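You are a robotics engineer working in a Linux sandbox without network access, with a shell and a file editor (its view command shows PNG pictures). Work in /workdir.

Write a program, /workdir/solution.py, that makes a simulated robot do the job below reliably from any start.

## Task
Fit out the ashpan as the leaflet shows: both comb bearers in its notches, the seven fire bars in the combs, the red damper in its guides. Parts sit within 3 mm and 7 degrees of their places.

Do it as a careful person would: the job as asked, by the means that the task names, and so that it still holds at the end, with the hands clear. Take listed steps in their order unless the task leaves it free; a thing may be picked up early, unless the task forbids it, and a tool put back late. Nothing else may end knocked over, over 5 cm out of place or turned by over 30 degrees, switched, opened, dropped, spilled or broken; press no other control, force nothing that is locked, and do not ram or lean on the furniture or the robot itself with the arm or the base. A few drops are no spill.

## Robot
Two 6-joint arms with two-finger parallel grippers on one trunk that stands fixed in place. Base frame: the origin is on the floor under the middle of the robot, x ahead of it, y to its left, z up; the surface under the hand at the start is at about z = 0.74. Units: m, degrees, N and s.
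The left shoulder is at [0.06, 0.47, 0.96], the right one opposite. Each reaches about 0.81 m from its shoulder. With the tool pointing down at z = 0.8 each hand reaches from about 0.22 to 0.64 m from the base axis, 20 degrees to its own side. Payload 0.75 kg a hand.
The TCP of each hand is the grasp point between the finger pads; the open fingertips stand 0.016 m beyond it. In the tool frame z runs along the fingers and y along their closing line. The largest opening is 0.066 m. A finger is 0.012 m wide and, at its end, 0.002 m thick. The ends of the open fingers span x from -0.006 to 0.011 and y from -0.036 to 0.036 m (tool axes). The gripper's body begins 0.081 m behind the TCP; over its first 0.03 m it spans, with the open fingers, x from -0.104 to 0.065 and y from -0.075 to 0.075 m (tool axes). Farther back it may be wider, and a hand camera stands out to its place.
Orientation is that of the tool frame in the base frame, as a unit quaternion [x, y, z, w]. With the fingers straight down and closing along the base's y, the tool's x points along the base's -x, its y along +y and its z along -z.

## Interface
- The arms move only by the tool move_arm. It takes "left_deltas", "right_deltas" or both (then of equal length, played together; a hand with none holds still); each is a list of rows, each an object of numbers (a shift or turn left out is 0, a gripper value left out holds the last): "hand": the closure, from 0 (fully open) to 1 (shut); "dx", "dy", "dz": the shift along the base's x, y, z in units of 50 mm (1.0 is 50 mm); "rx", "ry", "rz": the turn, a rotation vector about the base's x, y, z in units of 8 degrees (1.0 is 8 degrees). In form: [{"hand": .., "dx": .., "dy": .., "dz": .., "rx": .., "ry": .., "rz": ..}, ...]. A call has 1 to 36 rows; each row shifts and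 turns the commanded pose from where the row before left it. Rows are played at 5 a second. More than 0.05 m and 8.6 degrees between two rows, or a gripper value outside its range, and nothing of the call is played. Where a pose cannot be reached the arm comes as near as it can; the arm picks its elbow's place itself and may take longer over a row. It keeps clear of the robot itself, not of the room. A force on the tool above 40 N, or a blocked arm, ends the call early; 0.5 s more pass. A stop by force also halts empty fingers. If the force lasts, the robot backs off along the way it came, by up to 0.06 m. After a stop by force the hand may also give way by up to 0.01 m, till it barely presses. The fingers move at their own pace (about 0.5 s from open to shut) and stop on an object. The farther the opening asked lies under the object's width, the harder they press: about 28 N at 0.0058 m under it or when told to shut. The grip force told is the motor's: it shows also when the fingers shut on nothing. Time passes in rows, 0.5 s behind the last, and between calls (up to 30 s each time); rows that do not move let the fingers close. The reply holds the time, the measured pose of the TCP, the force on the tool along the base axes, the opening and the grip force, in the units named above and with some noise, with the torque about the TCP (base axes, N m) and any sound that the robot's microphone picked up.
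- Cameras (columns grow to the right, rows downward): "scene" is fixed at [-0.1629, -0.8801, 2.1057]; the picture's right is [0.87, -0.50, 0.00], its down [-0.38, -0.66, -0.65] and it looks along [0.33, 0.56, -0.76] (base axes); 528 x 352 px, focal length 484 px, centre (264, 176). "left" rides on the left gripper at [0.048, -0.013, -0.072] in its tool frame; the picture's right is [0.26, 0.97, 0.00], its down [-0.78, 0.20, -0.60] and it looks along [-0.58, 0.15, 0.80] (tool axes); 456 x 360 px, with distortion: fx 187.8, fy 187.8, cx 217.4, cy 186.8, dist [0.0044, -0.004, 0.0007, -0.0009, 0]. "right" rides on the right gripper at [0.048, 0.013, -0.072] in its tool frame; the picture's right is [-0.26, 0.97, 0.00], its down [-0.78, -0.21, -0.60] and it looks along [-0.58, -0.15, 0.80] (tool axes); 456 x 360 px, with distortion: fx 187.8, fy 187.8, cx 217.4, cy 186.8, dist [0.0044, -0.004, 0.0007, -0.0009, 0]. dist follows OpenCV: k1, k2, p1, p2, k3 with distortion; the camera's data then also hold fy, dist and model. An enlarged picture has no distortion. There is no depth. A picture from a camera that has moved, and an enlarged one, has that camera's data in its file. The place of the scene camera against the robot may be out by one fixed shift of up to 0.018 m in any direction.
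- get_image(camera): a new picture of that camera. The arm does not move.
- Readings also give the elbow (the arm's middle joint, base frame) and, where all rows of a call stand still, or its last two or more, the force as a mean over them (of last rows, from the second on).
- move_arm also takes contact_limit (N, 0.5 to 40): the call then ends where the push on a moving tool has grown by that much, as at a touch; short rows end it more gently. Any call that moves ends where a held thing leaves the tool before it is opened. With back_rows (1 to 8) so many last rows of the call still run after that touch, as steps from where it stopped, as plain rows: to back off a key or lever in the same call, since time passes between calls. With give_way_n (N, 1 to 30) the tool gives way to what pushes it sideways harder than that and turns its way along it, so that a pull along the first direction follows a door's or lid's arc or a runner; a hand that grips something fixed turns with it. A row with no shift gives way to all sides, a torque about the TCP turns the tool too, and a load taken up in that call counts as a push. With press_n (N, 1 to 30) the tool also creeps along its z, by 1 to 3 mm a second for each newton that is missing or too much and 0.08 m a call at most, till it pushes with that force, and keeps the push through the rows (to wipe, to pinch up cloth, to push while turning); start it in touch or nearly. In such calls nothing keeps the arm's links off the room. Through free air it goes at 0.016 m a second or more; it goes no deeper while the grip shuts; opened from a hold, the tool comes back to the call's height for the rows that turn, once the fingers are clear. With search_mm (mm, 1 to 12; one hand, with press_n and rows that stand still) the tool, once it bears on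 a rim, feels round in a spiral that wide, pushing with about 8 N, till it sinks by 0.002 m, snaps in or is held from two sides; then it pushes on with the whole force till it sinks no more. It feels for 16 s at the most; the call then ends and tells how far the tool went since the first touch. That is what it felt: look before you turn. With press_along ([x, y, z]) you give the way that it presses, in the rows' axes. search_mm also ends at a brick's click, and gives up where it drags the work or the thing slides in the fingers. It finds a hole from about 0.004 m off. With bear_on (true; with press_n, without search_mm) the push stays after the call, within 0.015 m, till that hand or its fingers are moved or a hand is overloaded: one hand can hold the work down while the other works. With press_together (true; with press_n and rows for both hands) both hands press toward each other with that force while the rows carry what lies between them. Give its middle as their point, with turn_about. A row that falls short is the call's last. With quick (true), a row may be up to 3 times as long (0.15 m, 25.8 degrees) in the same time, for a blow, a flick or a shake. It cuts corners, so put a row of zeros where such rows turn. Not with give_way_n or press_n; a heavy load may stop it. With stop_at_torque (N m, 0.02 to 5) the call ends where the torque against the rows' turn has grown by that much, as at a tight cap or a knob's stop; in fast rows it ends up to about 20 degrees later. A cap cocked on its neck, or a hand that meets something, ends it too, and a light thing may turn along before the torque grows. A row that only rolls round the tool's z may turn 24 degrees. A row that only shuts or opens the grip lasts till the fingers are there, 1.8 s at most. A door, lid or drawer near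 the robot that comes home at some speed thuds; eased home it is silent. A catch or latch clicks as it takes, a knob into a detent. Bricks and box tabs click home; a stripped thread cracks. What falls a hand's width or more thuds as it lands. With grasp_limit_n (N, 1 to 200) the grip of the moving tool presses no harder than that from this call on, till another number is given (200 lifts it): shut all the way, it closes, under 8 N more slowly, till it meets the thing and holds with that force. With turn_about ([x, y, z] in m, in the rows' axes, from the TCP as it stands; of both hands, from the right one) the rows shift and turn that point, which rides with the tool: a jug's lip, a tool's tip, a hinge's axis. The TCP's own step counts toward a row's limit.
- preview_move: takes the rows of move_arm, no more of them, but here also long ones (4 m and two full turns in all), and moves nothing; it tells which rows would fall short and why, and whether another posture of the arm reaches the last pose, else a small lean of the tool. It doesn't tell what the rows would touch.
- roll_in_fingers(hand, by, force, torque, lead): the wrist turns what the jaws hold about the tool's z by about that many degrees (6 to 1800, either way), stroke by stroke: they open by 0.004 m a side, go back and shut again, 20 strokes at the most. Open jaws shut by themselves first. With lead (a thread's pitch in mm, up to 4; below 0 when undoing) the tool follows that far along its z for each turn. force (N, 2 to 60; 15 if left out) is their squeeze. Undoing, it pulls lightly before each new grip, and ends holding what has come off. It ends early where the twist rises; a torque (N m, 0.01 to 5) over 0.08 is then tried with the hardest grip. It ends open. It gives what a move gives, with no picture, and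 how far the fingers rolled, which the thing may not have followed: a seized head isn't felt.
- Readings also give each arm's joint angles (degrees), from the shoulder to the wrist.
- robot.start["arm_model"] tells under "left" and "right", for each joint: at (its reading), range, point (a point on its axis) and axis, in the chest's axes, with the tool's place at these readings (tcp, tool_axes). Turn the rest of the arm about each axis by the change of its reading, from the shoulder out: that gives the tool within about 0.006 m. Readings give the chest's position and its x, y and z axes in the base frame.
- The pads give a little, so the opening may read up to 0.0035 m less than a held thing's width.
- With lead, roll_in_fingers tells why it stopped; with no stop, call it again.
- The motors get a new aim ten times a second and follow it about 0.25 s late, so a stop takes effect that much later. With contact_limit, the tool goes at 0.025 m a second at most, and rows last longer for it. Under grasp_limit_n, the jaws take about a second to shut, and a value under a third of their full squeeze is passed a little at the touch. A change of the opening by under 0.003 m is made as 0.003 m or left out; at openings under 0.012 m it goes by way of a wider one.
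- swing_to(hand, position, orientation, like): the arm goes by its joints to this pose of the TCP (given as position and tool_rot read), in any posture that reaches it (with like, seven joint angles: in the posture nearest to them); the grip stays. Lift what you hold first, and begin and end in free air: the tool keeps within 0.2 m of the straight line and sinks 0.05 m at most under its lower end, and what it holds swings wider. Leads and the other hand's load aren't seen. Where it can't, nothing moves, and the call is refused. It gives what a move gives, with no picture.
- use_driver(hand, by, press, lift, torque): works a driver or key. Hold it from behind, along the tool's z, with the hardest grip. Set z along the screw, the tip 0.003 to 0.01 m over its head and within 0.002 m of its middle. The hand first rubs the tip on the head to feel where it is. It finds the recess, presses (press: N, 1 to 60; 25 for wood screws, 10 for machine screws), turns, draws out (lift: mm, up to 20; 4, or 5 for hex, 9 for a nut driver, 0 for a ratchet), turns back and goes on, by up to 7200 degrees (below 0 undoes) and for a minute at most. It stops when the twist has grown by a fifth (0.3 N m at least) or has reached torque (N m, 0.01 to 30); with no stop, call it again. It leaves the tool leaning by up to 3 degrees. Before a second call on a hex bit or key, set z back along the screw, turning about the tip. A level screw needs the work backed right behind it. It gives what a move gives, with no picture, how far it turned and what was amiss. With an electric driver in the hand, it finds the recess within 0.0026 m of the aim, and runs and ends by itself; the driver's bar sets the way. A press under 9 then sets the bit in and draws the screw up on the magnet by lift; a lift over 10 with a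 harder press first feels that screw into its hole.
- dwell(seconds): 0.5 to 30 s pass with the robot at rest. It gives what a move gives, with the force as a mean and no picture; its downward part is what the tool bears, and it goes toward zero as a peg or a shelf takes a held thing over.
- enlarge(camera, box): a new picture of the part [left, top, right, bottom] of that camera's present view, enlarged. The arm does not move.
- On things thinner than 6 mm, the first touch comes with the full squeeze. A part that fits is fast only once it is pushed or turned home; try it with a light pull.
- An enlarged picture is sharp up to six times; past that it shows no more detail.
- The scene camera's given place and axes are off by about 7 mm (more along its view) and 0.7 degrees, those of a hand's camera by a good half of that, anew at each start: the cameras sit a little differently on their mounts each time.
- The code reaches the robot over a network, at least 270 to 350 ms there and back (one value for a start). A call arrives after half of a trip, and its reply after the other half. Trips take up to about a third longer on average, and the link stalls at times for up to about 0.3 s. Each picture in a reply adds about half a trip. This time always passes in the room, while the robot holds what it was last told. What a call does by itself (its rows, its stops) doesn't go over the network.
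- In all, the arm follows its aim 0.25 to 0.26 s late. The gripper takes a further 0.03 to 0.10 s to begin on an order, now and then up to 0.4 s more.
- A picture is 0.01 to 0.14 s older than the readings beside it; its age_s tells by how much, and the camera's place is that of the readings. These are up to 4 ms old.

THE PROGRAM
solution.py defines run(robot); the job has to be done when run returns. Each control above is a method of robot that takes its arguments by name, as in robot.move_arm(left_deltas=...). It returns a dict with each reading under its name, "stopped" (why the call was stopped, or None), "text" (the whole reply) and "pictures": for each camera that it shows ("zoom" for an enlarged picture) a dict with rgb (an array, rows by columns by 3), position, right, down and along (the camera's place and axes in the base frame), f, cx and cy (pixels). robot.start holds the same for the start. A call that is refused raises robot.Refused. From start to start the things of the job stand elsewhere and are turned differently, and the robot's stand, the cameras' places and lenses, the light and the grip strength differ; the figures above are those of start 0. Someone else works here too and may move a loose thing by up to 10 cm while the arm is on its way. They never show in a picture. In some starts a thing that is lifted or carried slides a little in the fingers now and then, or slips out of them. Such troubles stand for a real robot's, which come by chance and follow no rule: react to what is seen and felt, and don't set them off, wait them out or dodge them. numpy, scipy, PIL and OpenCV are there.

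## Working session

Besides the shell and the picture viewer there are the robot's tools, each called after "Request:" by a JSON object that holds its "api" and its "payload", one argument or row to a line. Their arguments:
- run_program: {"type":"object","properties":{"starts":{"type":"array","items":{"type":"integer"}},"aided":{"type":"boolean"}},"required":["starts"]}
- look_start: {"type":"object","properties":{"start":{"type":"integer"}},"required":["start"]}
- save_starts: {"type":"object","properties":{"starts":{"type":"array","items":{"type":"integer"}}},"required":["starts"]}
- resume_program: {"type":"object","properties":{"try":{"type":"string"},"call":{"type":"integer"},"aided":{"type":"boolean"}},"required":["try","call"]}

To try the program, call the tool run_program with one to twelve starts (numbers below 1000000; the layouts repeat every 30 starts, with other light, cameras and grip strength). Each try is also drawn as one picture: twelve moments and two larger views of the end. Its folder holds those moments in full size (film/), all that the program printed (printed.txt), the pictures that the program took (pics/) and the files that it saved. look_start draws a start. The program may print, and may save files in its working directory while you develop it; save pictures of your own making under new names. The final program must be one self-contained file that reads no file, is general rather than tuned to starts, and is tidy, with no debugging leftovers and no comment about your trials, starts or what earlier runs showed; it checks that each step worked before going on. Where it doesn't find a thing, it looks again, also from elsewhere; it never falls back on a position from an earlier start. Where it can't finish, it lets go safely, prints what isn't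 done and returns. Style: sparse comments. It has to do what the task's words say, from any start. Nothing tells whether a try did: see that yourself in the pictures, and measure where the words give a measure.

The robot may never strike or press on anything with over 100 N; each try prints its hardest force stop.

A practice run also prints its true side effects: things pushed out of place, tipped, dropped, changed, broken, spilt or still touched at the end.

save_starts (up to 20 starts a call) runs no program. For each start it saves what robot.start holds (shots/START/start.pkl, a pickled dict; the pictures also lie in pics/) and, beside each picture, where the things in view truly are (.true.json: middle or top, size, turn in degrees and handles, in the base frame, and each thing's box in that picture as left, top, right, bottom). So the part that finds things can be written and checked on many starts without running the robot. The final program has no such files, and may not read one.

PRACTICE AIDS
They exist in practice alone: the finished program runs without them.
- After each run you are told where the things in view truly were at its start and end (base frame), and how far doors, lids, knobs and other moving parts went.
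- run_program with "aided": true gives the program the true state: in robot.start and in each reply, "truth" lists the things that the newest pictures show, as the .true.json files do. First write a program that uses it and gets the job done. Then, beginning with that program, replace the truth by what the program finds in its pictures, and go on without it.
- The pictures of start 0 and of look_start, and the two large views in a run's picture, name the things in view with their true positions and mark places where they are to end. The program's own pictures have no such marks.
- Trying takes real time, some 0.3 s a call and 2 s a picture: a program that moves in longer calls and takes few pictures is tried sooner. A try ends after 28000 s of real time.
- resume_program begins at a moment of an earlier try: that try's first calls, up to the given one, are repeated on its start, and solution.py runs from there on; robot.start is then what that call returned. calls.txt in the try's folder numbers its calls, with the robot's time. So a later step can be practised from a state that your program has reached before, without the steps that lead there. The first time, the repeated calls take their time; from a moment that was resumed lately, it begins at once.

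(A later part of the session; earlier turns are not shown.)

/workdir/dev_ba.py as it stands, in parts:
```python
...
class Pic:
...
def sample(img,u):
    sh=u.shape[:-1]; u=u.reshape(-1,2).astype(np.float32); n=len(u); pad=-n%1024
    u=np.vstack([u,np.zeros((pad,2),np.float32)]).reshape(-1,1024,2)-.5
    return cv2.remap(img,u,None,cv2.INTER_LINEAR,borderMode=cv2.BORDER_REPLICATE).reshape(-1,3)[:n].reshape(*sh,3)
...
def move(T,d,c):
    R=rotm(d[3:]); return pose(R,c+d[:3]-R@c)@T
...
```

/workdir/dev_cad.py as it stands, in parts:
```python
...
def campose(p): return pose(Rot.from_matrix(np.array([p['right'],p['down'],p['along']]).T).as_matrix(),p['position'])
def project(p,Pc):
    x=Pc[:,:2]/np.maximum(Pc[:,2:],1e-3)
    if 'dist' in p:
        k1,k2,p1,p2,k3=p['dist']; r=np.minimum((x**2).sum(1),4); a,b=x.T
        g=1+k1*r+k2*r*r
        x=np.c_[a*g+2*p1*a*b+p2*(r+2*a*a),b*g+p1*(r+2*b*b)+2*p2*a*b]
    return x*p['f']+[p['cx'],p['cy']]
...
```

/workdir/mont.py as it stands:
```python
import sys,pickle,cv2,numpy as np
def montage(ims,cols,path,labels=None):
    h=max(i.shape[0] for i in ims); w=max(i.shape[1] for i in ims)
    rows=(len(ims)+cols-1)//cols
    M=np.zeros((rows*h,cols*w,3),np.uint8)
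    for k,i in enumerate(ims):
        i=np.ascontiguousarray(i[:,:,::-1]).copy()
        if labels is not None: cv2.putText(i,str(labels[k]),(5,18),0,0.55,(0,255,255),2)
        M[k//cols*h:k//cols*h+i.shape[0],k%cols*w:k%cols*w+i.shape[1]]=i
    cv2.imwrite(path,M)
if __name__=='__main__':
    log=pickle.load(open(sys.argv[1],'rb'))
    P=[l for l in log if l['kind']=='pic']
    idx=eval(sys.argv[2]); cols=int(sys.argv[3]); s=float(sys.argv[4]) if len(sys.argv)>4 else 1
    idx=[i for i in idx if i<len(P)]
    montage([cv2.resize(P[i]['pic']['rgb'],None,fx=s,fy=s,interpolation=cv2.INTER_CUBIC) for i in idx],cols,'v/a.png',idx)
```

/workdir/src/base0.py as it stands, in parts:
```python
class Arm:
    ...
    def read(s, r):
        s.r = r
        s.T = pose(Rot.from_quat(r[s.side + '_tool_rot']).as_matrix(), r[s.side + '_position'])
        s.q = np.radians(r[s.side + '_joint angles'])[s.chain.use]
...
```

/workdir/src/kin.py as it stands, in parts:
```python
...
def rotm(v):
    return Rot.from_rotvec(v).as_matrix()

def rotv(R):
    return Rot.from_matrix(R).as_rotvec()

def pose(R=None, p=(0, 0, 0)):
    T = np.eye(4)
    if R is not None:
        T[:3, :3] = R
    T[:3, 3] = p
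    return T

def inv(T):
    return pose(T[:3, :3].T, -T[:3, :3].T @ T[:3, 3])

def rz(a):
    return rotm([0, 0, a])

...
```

```bash
cd /workdir && rm -f ba0.pkl ba1.pkl && cat > fing2.py <<'E'
from dev_ba import *
np.set_printoptions(precision=2,suppress=True,linewidth=200)
log=pickle.load(open('runs/008_start4/log.pkl','rb'))
P=[l for l in log if l['kind']=='pic' and l['tag'].startswith('finger')]
V=[]
for side in('left','right'):
    Q=[l for l in P if l['cam']==side and l['gap']>0.01]
    V.append(dict(M=inv(Q[0]['T'])@campose(Q[0]['pic']),pics=[(Pic(l['pic']),l['gap']) for l in Q],side=side))
for i in range(30):
    s=pickle.load(open(f'shots/{i}/start.pkl','rb'))
    if i==4: continue
    for side in('left','right'):
        T=pose(Rot.from_quat(s[side+'_tool_rot']).as_matrix(),s[side+'_position']); p=s['pictures'][side]
        V.append(dict(M=inv(T)@campose(p),pics=[(Pic(p),s[side+'_finger_gap'])],side=side))
print('nominal mounts',[ (np.mean([v['M'][:3,3] for v in V if v['side']==s],0)*1e3,np.std([v['M'][:3,3] for v in V if v['side']==s],0)*1e3) for s in('left','right')])
print('f',np.unique([v['pics'][0][0].p['f'] for v in V]),np.unique([v['pics'][0][0].p['cx'] for v in V]))
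F=dict(xa=6.9,xb=-2.3,t0=1.5,xe=17,ye=6,xe2=15,yo=27,xd=-15,yd=4.5,g=0)
def verts(p):
    g=p['g']
    return np.array([[p['xa'],g,16],[p['xb'],g,16],[p['xa'],g+p['t0'],16],[p['xb'],g+p['t0'],16],[p['xe'],g+p['ye'],-34],[p['xe2'],g+p['yo'],-34],[p['xd'],g+p['yd'],-34],[p['xd'],g+p['yo'],-34]])/1e3
SEG=[(0,1,.15,.85,5),(2,3,.15,.85,5),(0,2,.4,.6,1),(2,5,.03,.85,25),(0,4,.03,.85,25),(1,6,.03,1.25,30)]
I=np.concatenate([[s[0]]*s[4] for s in SEG]);Jx=np.concatenate([[s[1]]*s[4] for s in SEG]);tt=np.concatenate([np.linspace(*s[2:]) for s in SEG]); sid=np.concatenate([[k]*s[4] for k,s in enumerate(SEG)])
def pts(p): v=verts(p); return v[I]+tt[:,None]*(v[Jx]-v[I]), v[Jx]-v[I]
def fedges(pic,gap,Tc,p):
    out=[]
    for s in(1,-1):
        X,Dd=pts(p); f=np.array([1,s,1.]); X=(X+[0,gap/2,0])*f; Dd=Dd*f; Dd/=np.linalg.norm(Dd,axis=1)[:,None]
        Pc=(X-Tc[:3,3])@Tc[:3,:3]; u=project(pic.p,Pc); t=project(pic.p,Pc+Dd@Tc[:3,:3]*1e-4)-u; t/=np.linalg.norm(t,axis=1)[:,None]; n=np.c_[-t[:,1],t[:,0]]
        v=verts(p); v=np.vstack([v,v[1]+1.4*(v[6]-v[1])]); hull=ConvexHull(project(pic.p,((v+[0,gap/2,0])*f-Tc[:3,3])@Tc[:3,:3])).equations
        dd=u@hull[:,:2].T+hull[:,2]; ok=(dd.max(1)>-.4)&(u[:,0]>4)&(u[:,0]<452)&(u[:,1]>4)&(u[:,1]<356)
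        n*=np.sign((hull[dd.argmax(1),:2]*n).sum(1))[:,None]
        g=np.c_[n,-(n*Pc[:,:2]).sum(1)/Pc[:,2]]*(pic.p['f']/Pc[:,2:])@Tc[:3,:3].T
        out.append({k:x[ok] for k,x in dict(u=u,n=n,t=t,g=g,Pw=X,idx=np.arange(len(X)),s=np.full(len(X),s)).items()})
    return {k:np.concatenate([o[k] for o in out]) for k in out[0]}
def fmatch(pic,E,r):
    R=int(r)+2; s=np.arange(-R-3,R+4); u=E['u'][:,None]+s[None,:,None]*E['n'][:,None]
    v=sample(pic.lin,u).mean(-1); gn=(v[:,4:-2]-v[:,2:-4])/2; dark=v[:,:-6]<65
    pk=(gn[:,1:-1]>=gn[:,2:])&(gn[:,1:-1]>gn[:,:-2])&(gn[:,1:-1]>8)&dark[:,1:-1]
    with np.errstate(all='ignore'): off=np.arange(-R+1,R)+.5*(gn[:,:-2]-gn[:,2:])/(gn[:,:-2]-2*gn[:,1:-1]+gn[:,2:])
    off=np.where(pk,off,99); sc=pk*gn[:,1:-1]/(gn[:,1:-1]+15)*np.maximum(0,1-(off/r)**2)**2
    j=sc.argmax(1); i=np.arange(len(j)); return np.where(sc[i,j]>0,off[i,j],0),sc[i,j]
names=list(F); n=len(names)
for v in V: v['d']=np.zeros(6)
cam=lambda v:move(v['M'],v['d'],v['M'][:3,3])
sig=np.r_[[.003]*3,[.007]*3]
for it,r in enumerate((30,30,20,12,8,5,4,3,3,2,2,2,1.5,1.5)):
    N=n+6*len(V); H=np.zeros((N,N)); g=np.zeros(N); res=[]
    dP=np.array([(pts({**F,k:F[k]+1e-3})[0]-pts(F)[0])/1e-3 for k in names])
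    for vi,v in enumerate(V):
        for pic,gap in v['pics']:
            Tc=cam(v); E=fedges(pic,gap,Tc,F); off,w=fmatch(pic,E,r*(1 if 'dist' in pic.p else 1.5)); w=w*4/r**2*2
            J=np.zeros((len(off),N)); o=n+6*vi
            J[:,o:o+6]=-np.c_[E['g'],np.cross(E['Pw']-Tc[:3,3],E['g'])]
            gs=E['g'].copy(); gs[:,1]*=E['s']; J[:,:n]=np.einsum('pnk,nk->np',dP[:,E['idx']],gs)
            H+=J.T@(J*w[:,None]); g+=J.T@(w*off); res.append(np.c_[off,w,sid[E['idx']]])
    pr=np.r_[np.full(n,1/1.5**2 if it>2 else 1e4),np.tile(1/sig**2,len(V))]; g[n:]-=np.concatenate([v['d']/sig**2 for v in V])
    C=np.linalg.inv(H+np.diag(pr)); d=C@g
    for i,k in enumerate(names): F[k]+=d[i]
    for vi,v in enumerate(V): v['d']+=d[n+6*vi:n+6*vi+6]
res=np.vstack(res)
for k in range(6): m=res[:,2]==k; print(k,m.sum(),(res[m,1]>0).mean().round(2),np.sqrt(np.average(res[m,0]**2,weights=res[m,1]+1e-9)).round(2))
print({k:(round(float(F[k]),2),round(float(np.sqrt(C[i,i])),2)) for i,k in enumerate(names)})
sc=np.r_[[1e3]*3,[57.3]*3]; D=np.array([v['d'] for v in V])*sc; print(D[:2],D.mean(0),D.std(0)); print(np.sqrt(np.diag(C))[n:n+24].reshape(4,6)*sc)
print('right mount in camera axes',V[1]['M'][:3,:3].T@D[1,:3],V[1]['M'][:3,:3].T@D[1,3:])
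ims=[]
for v,k in [(V[0],1),(V[0],5),(V[0],7),(V[1],7),(V[2],0),(V[3],0),(V[8],0),(V[11],0),(V[20],0)]:
    pic,gap=v['pics'][k]; im=cv2.resize((255*(pic.p['rgb']/255)**.6).astype(np.uint8),None,fx=1.3,fy=1.3,interpolation=cv2.INTER_CUBIC)
    for u in fedges(pic,gap,cam(v),F)['u']*1.3: cv2.circle(im,tuple(int(a) for a in u),1,(255,0,0),-1)
    ims.append(im)
montage(ims,3,'v/a.png')
E
time python3 fing2.py
```

```text
nominal mounts [(array([ 48.36, -12.76, -71.56]), array([0.53, 0.28, 0.42])), (array([ 48.11,  12.71, -71.11]), array([0.85, 0.47, 0.98]))]
f [187.8] [217.4]
0 740 0.85 0.16/workdir/fing2.py:61: RuntimeWarning: Mean of empty slice.
  for k in range(6): m=res[:,2]==k; print(k,m.sum(),(res[m,1]>0).mean().round(2),np.sqrt(np.average(res[m,0]**2,weights=res[m,1]+1e-9)).round(2))
numpy/_core/_methods.py:144: RuntimeWarning: invalid value encountered in scalar divide
  ret = ret.dtype.type(ret / rcount)
Traceback (most recent call last):
  File "/workdir/fing2.py", line 61, in <module>
    for k in range(6): m=res[:,2]==k; print(k,m.sum(),(res[m,1]>0).mean().round(2),np.sqrt(np.average(res[m,0]**2,weights=res[m,1]+1e-9)).round(2))
                                                                                           ~~~~~~~~~~^^^^^^^^^^^^^^^^^^^^^^^^^^^^^^^^^^^
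ZeroDivisionError: Weights sum to zero, can't be normalized

real	0m3.124s
user	0m4.387s
sys	0m0.553s
```

View /workdir/v/a.png

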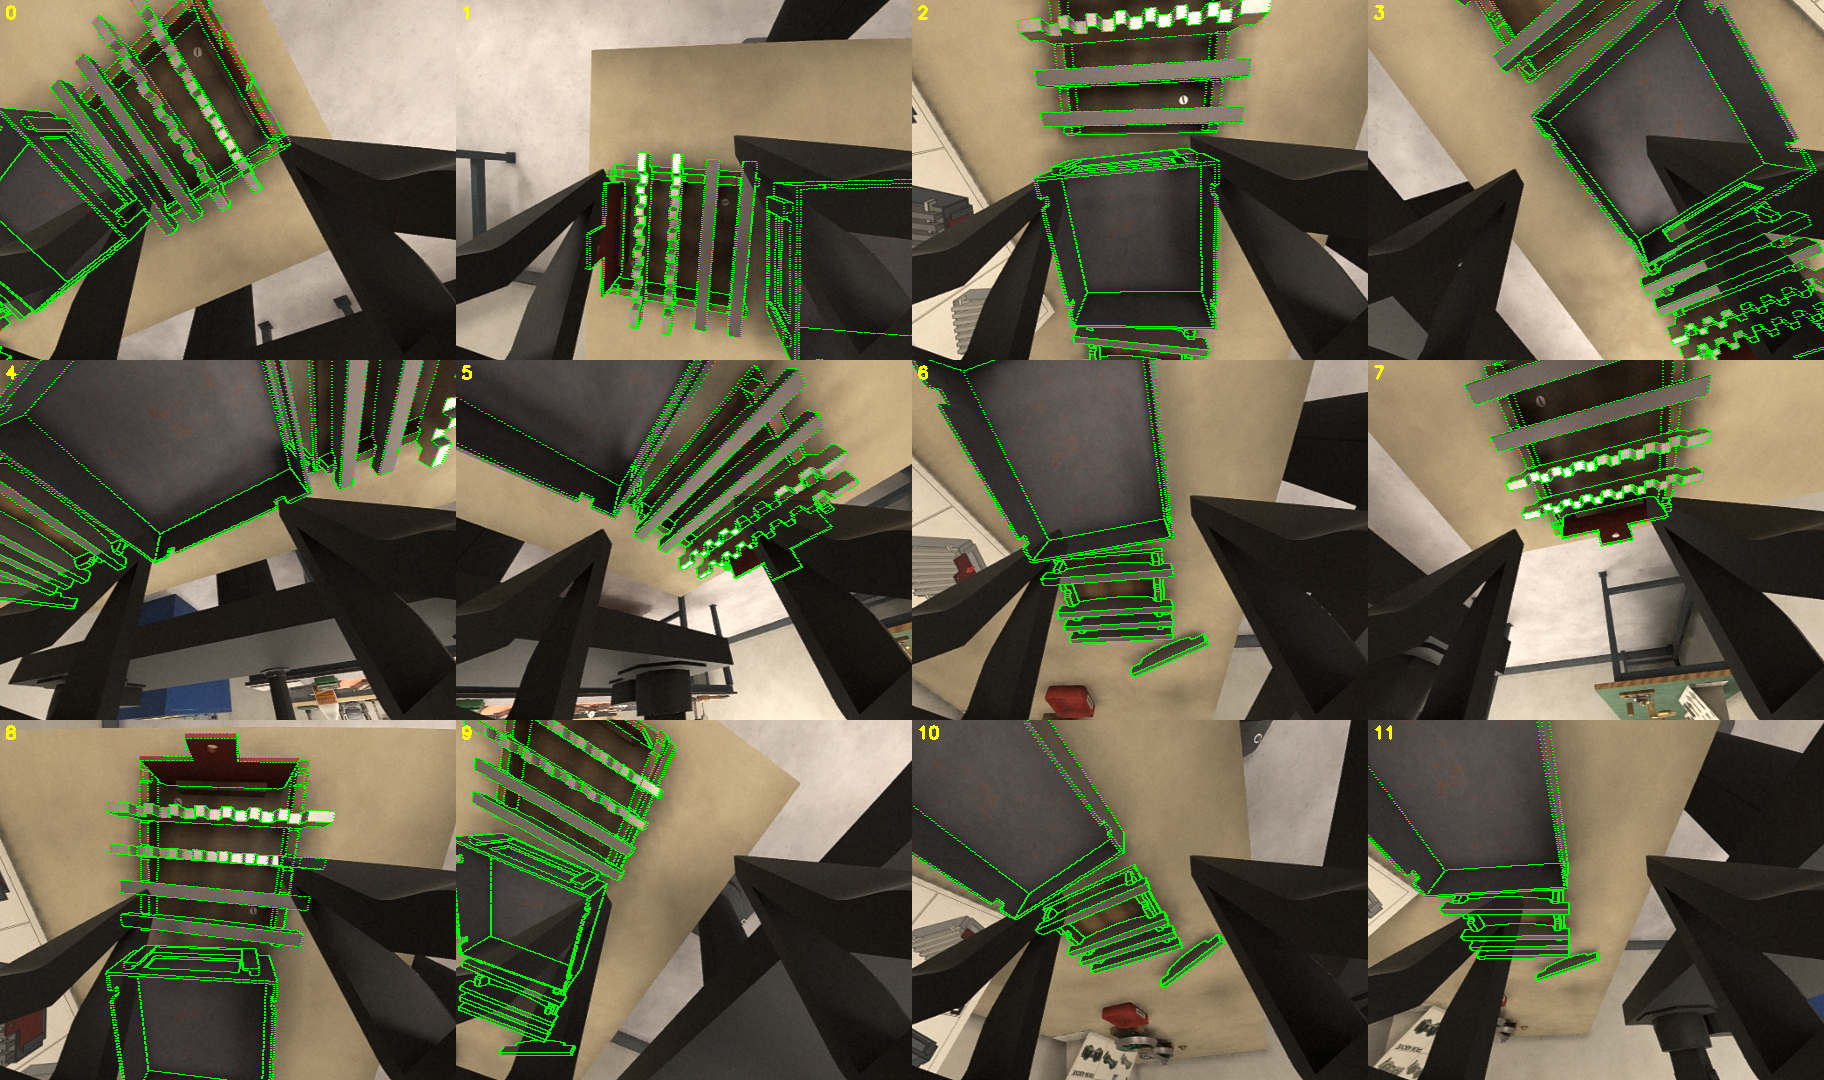

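```bash
cd /workdir && python3 - <<'E'
from dev_cad import *
np.set_printoptions(precision=5,suppress=True,linewidth=200)
Ms={'left':[],'right':[]}
for r in ('007','008','009'):
    for l in pickle.load(open(f'runs/{r}_start4/log.pkl','rb')):
        if l['kind']=='pic' and l['cam']!='scene' and l['T'] is not None and 'dist' in l['pic']: Ms[l['cam']].append(inv(l['T'])@campose(l['pic']))
for s,M in Ms.items():
    M=np.array(M); print(s,len(M),np.median(M[:,:3,3],0),M[:,:3,3].std(0),Rot.from_matrix(M[:,:3,:3]).mean().as_rotvec()); print(Rot.from_matrix(M[:,:3,:3]).mean().as_matrix())
for s in Ms:
    M=[]
    for i in range(30):
        st=pickle.load(open(f'shots/{i}/start.pkl','rb')); M.append(inv(pose(Rot.from_quat(st[s+'_tool_rot']).as_matrix(),st[s+'_position']))@campose(st['pictures'][s]))
    M=np.array(M); print((M[:,:3,3]*1e3).round(1).T); print(Rot.from_matrix(M[:,:3,:3]).as_rotvec().std(0))
E
```

```text
left 12 [ 0.04823 -0.01263 -0.07187] [0.00043 0.00018 0.00015] [-0.54326 -0.41872  1.26331]
[[ 0.25674 -0.77557 -0.57669]
 [ 0.96648  0.20648  0.1526 ]
 [ 0.00072 -0.59653  0.80259]]
right 119 [ 0.04807  0.01296 -0.07135] [0.00034 0.00031 0.00017] [-0.44789 -0.58259  1.75845]
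[[-0.2554  -0.77591 -0.57683]
 [ 0.96683 -0.20462 -0.15284]
 [ 0.00056 -0.59673  0.80244]]
[[ 48.5  48.1  48.   48.2  48.3  48.2  48.4  48.4  48.1  48.3  48.2  48.7  47.9  48.5  47.9  48.1  48.1  48.8  48.   48.   48.2  48.6  48.5  48.2  50.8  48.7  48.   48.4  48.7  48.5]
 [-12.6 -12.6 -12.9 -12.7 -12.7 -13.  -12.8 -12.6 -13.  -12.4 -12.5 -12.9 -12.4 -12.8 -12.7 -12.5 -12.7 -12.9 -12.5 -13.2 -13.4 -13.1 -13.1 -12.4 -13.3 -12.8 -12.4 -12.9 -12.9 -12.4]
 [-71.4 -71.8 -71.5 -71.8 -71.7 -71.9 -72.  -71.4 -71.6 -71.5 -71.6 -71.8 -71.6 -71.4 -71.6 -71.8 -71.8 -71.3 -71.4 -71.4 -71.7 -71.5 -72.1 -71.1 -69.8 -71.5 -71.8 -71.8 -71.8 -71.1]]
[0.00119 0.00127 0.00103]
[[ 47.8  47.8  48.7  48.7  47.7  48.7  48.8  47.7  48.3  47.8  47.9  48.1  48.3  47.9  48.2  48.   48.   48.2  47.9  49.   49.   48.8  48.6  44.2  47.7  48.9  48.   49.   48.   47.7]
 [ 13.3  12.3  12.4  12.9  13.   12.8  12.9  13.1  12.1  12.9  12.3  13.4  12.1  13.1  12.4  12.2  12.4  13.2  12.3  12.6  13.   12.9  12.7  11.5  12.8  13.   12.2  12.7  13.6  13. ]
 [-70.8 -71.4 -71.2 -71.7 -71.5 -71.3 -71.5 -70.7 -71.5 -71.9 -71.5 -71.3 -71.  -71.  -71.2 -71.2 -71.3 -71.2 -70.8 -71.1 -71.2 -71.6 -71.4 -66.1 -71.3 -71.4 -71.7 -71.6 -70.9 -71.3]]
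[0.00119 0.00149 0.00087]
```

```bash
cd /workdir && cat > chk1.py <<'E'
from dev_cad import *
np.set_printoptions(precision=2,suppress=True,linewidth=200)
def ry(a): return rotm([0,a,0])
def rx(a): return rotm([a,0,0])
def fk(q,s,L=.2):
    T=pose(rz(q[0]),[.06,.47*s,.96])@pose(ry(q[1]))@pose(ry(q[2]-np.pi/2),[.06,0,.3])@pose(rx(q[3]))@pose(ry(q[4]),[.3,0,0])@pose(rx(q[5]))@pose(np.array([[0,0,1],[0,1,0],[-1,0,0.]]),[L,0,0])
    return T
for r in ('007','009'):
    log=pickle.load(open(f'runs/{r}_start4/log.pkl','rb'))
    for l in log:
        if l['kind']=='pic' and l['cam']!='scene' and l['T'] is not None and 'dist' in l['pic']:
            s=1 if l['cam']=='left' else -1
            C=campose(l['pic']); Rm=Rot.from_rotvec([-0.54326,-0.41872,1.26331] if s>0 else [-0.44789,-0.58259,1.75845]).as_matrix()
            T=C@inv(pose(Rm,[.0481,-s*.0128,-.0715])); F=fk(l['q'],s)
            print(r,s,'cam-read',(T-l['T'])[:3,3]*1e3,np.degrees(rotv(T[:3,:3]@l['T'][:3,:3].T)),'fk-read',(F-l['T'])[:3,3]*1e3,np.degrees(rotv(F[:3,:3]@l['T'][:3,:3].T)))
print(log[-2]['r'])
E
python3 chk1.py | cut -c1-1500 | awk 'NR%2==0'
```

```text
007 -1 cam-read [ 0.13  0.05 -0.31] [-0.04  0.12 -0.08] fk-read [ 0.34  0.57 -0.17] [ 0.03 -0.    0.03]
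007 -1 cam-read [ 0.38 -0.3  -0.13] [ 0.02  0.09 -0.08] fk-read [ 0.51  0.33 -0.61] [ 0.02  0.02 -0.06]
007 -1 cam-read [-0.17  0.36 -0.13] [-0.11 -0.03  0.03] fk-read [ 0.06 -0.07 -0.69] [-0.21  0.03  0.11]
007 -1 cam-read [ 0.36  0.14 -0.17] [-0.05  0.03  0.03] fk-read [0.81 0.19 0.07] [0.01 0.02 0.06]
007 -1 cam-read [ 0.67 -0.5  -0.28] [-0.1   0.08 -0.06] fk-read [ 0.5  -0.1  -0.16] [-0.13  0.01 -0.02]
007 -1 cam-read [ 0.08  0.15 -0.12] [-0.03 -0.01  0.  ] fk-read [0.32 0.03 0.08] [ 0.01 -0.01  0.04]
007 1 cam-read [-0.21  0.22  0.21] [0.01 0.05 0.03] fk-read [ -0.08 535.46  -0.37] [0.62 0.12 0.23]
007 1 cam-read [-0.45  1.07 -0.67] [-0.15  0.16  0.15] fk-read [  0.64 240.    -0.21] [  2.03   0.01 115.74]
007 1 cam-read [-0.76  0.17  0.15] [0.03 0.02 0.07] fk-read [  0.18 685.23  -0.29] [0.59 0.09 1.7 ]
009 -1 cam-read [ 0.56  0.   -0.05] [-0.05 -0.02 -0.06] fk-read [ 0.11  0.09 -0.6 ] [-0.03  0.01  0.03]
009 -1 cam-read [ 0.47  0.27 -0.4 ] [ 0.04  0.02 -0.04] fk-read [-0.16  0.39 -0.46] [0.05 0.02 0.08]
009 -1 cam-read [ 0.95 -0.11  0.15] [-0.08  0.03 -0.03] fk-read [ 0.    0.04 -0.43] [0.02 0.01 0.04]
009 -1 cam-read [ 0.35 -0.04 -0.03] [-0.    0.05  0.07] fk-read [ 0.56 -0.29 -0.08] [-0.01  0.01  0.04]
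009 -1 cam-read [ 0.27  0.13 -0.09] [0.04 0.05 0.01] fk-read [ 0.62  0.4  -0.12] [ 0.09 -0.02  0.16]
009 -1 cam-read [ 1.28  1.26 -0.12] [ 0.37 -0.22 -0.  ] fk-read [-0.07  0.18 -1.06] [-0.11  0.04  0.1 ]
009 -1 cam-read [ 0.5  -0.09 -0.14] [-0.05 -0.09 -0.05] fk-read [-0.    0.11 -0.35] [0.03 0.06 0.01]
009 -1 cam-read [0.64 0.67 0.1 ] [-0.1   0.03 -0.04] fk-read [ 0.1   0.32 -1.25] [-0.05  0.05  0.08]
009 -1 cam-read [0.48 0.48 0.03] [ 0.02 -0.03  0.  ] fk-read [ 0.15  0.53 -0.14] [ 0.   -0.08  0.12]
009 -1 cam-read [ 0.27  0.1  -0.26] [-0.11  0.05  0.06] fk-read [ 0.48 -0.   -0.27] [-0.13  0.03  0.11]
009 -1 cam-read [ 0.5  -0.26  0.03] [-0.12  0.03 -0.03] fk-read [-0.13  0.29 -0.28] [-0.12 -0.02  0.07]
{'stopped': None, 'text': "time: 300.2\nleft_position: [0.3284, 0.3503, 0.9953]\nleft_tool_rot: [0.001, 1.0, 0.004, -0.009]\nleft_contact_force: [-0.2, -0.1, -0.6]\nleft_torque: [-0.01, -0.01, -0.03]\nleft_finger_gap: 0.0661\nleft_grasp_force: 0.0\nleft_joint angles: [24.0, -10.0, 0.0, 113.7, 0.0, 77.5, 23.9]\nleft_elbow: [0.066, 0.4671, 1.266]\nright_position: [0.3235, -0.1163, 0.8799]\nright_tool_rot: [-0.492, 0.863, -0.058, -0.105]\nright_contact_force: [1.0, 0.1, -0.4]\nright_torque: [-0.01, 0.04, -0.01]\nright_finger_gap: 0.0661\nright_grasp_force: 0.0\nright_joint angles: [53.8, 31.8, 0.0, 79.5, -1.1, 82.3, -5.3]\nright_elbow: [0.1831, -0.3012, 1.183]\nright joints allow a turn about the tool's z of: [180.0, -170.0]\nchest position: [-0.0001, 0.0, 0.9601]\nchest axes: [[1.0, 0.0, 0.0], [0.0, 1.0, 0.0], [0.0, 0.0, 1.0]]", 'time': 300.2, 'left_position': [0.3284, 0.3503, 0.9953], 'left_tool_rot': [0.001, 1.0, 0.004, -0.009], 'left_contact_force': [-0.2, -0.1, -0.6], 'left_torque': [-0.01, -0.01, -0.03], 'left_finger_gap': 0.0661, 'left_grasp_force': 0.0, 'left_joint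 angles': [24.0, -10.0, 0.0, 113.7, 0.0, 77.5, 23.9], 'left_elbow': [0.066, 0.4671, 1.266], 'right_position': [0.3235, -0.1163, 0.8799], 'right_tool_rot': [-0.492, 0.863, -0.058, -0.105], 'right_contact_force': [1.0, 0.1, -0.4], 'right_torque': [-0.01, 0.04, -0.01], 'right_finger_gap': 0.0661, 'right_grasp_force': 0.0, 'right_joint angles': [53.8, 31.8, 0.0, 79.5, -1.1, 82.3, -5.3], 'right_elbow': [0.1831, -0.3
```

```bash
cd /workdir && python3 - <<'E'
import re
s=open('fing2.py').read()
s=s.replace("print('nominal mounts'","M0={'left':pose(rotm([-0.54326,-0.41872,1.26331]),[.0481,-.0128,-.0717]),'right':pose(rotm([-0.44789,-0.58259,1.75845]),[.0481,.0128,-.0717])}\nfor v in V: v['M']=M0[v['side']]\n#print('nominal mounts'")
s=s.replace("for k in range(6): m=res[:,2]==k;","for k in np.unique(res[:,2]): m=res[:,2]==k;")
open('fing2.py','w').write(s)
E
python3 fing2.py
```

```text
f [187.8] [217.4]
0.0 740 0.85 0.16
2.0 148 0.87 0.21
3.0 3624 0.8 0.15
4.0 43 0.12 0.76
5.0 4315 0.93 0.16
{'xa': (8.64, 0.35), 'xb': (-1.24, 0.35), 't0': (1.81, 0.07), 'xe': (16.68, 1.5), 'ye': (5.62, 0.33), 'xe2': (18.72, 0.35), 'yo': (23.81, 0.18), 'xd': (-19.14, 0.35), 'yd': (4.96, 0.05), 'g': (-0.03, 0.03)}
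[[ 5.02  1.24 -2.61  0.04 -0.07  0.02]
 [-1.68  1.73  3.93 -0.22  0.88  0.41]] [ 0.   -0.5  -0.1   0.01  0.    0.13] [3.61 2.82 4.15 0.22 0.25 0.26]
[[0.35 0.09 0.14 0.04 0.08 0.04]
 [0.35 0.09 0.15 0.05 0.07 0.04]
 [0.36 0.21 0.22 0.12 0.13 0.09]
 [0.37 0.24 0.23 0.12 0.13 0.09]]
right mount in camera axes [ 2.11 -1.4   3.86] [ 0.91 -0.25  0.33]
```

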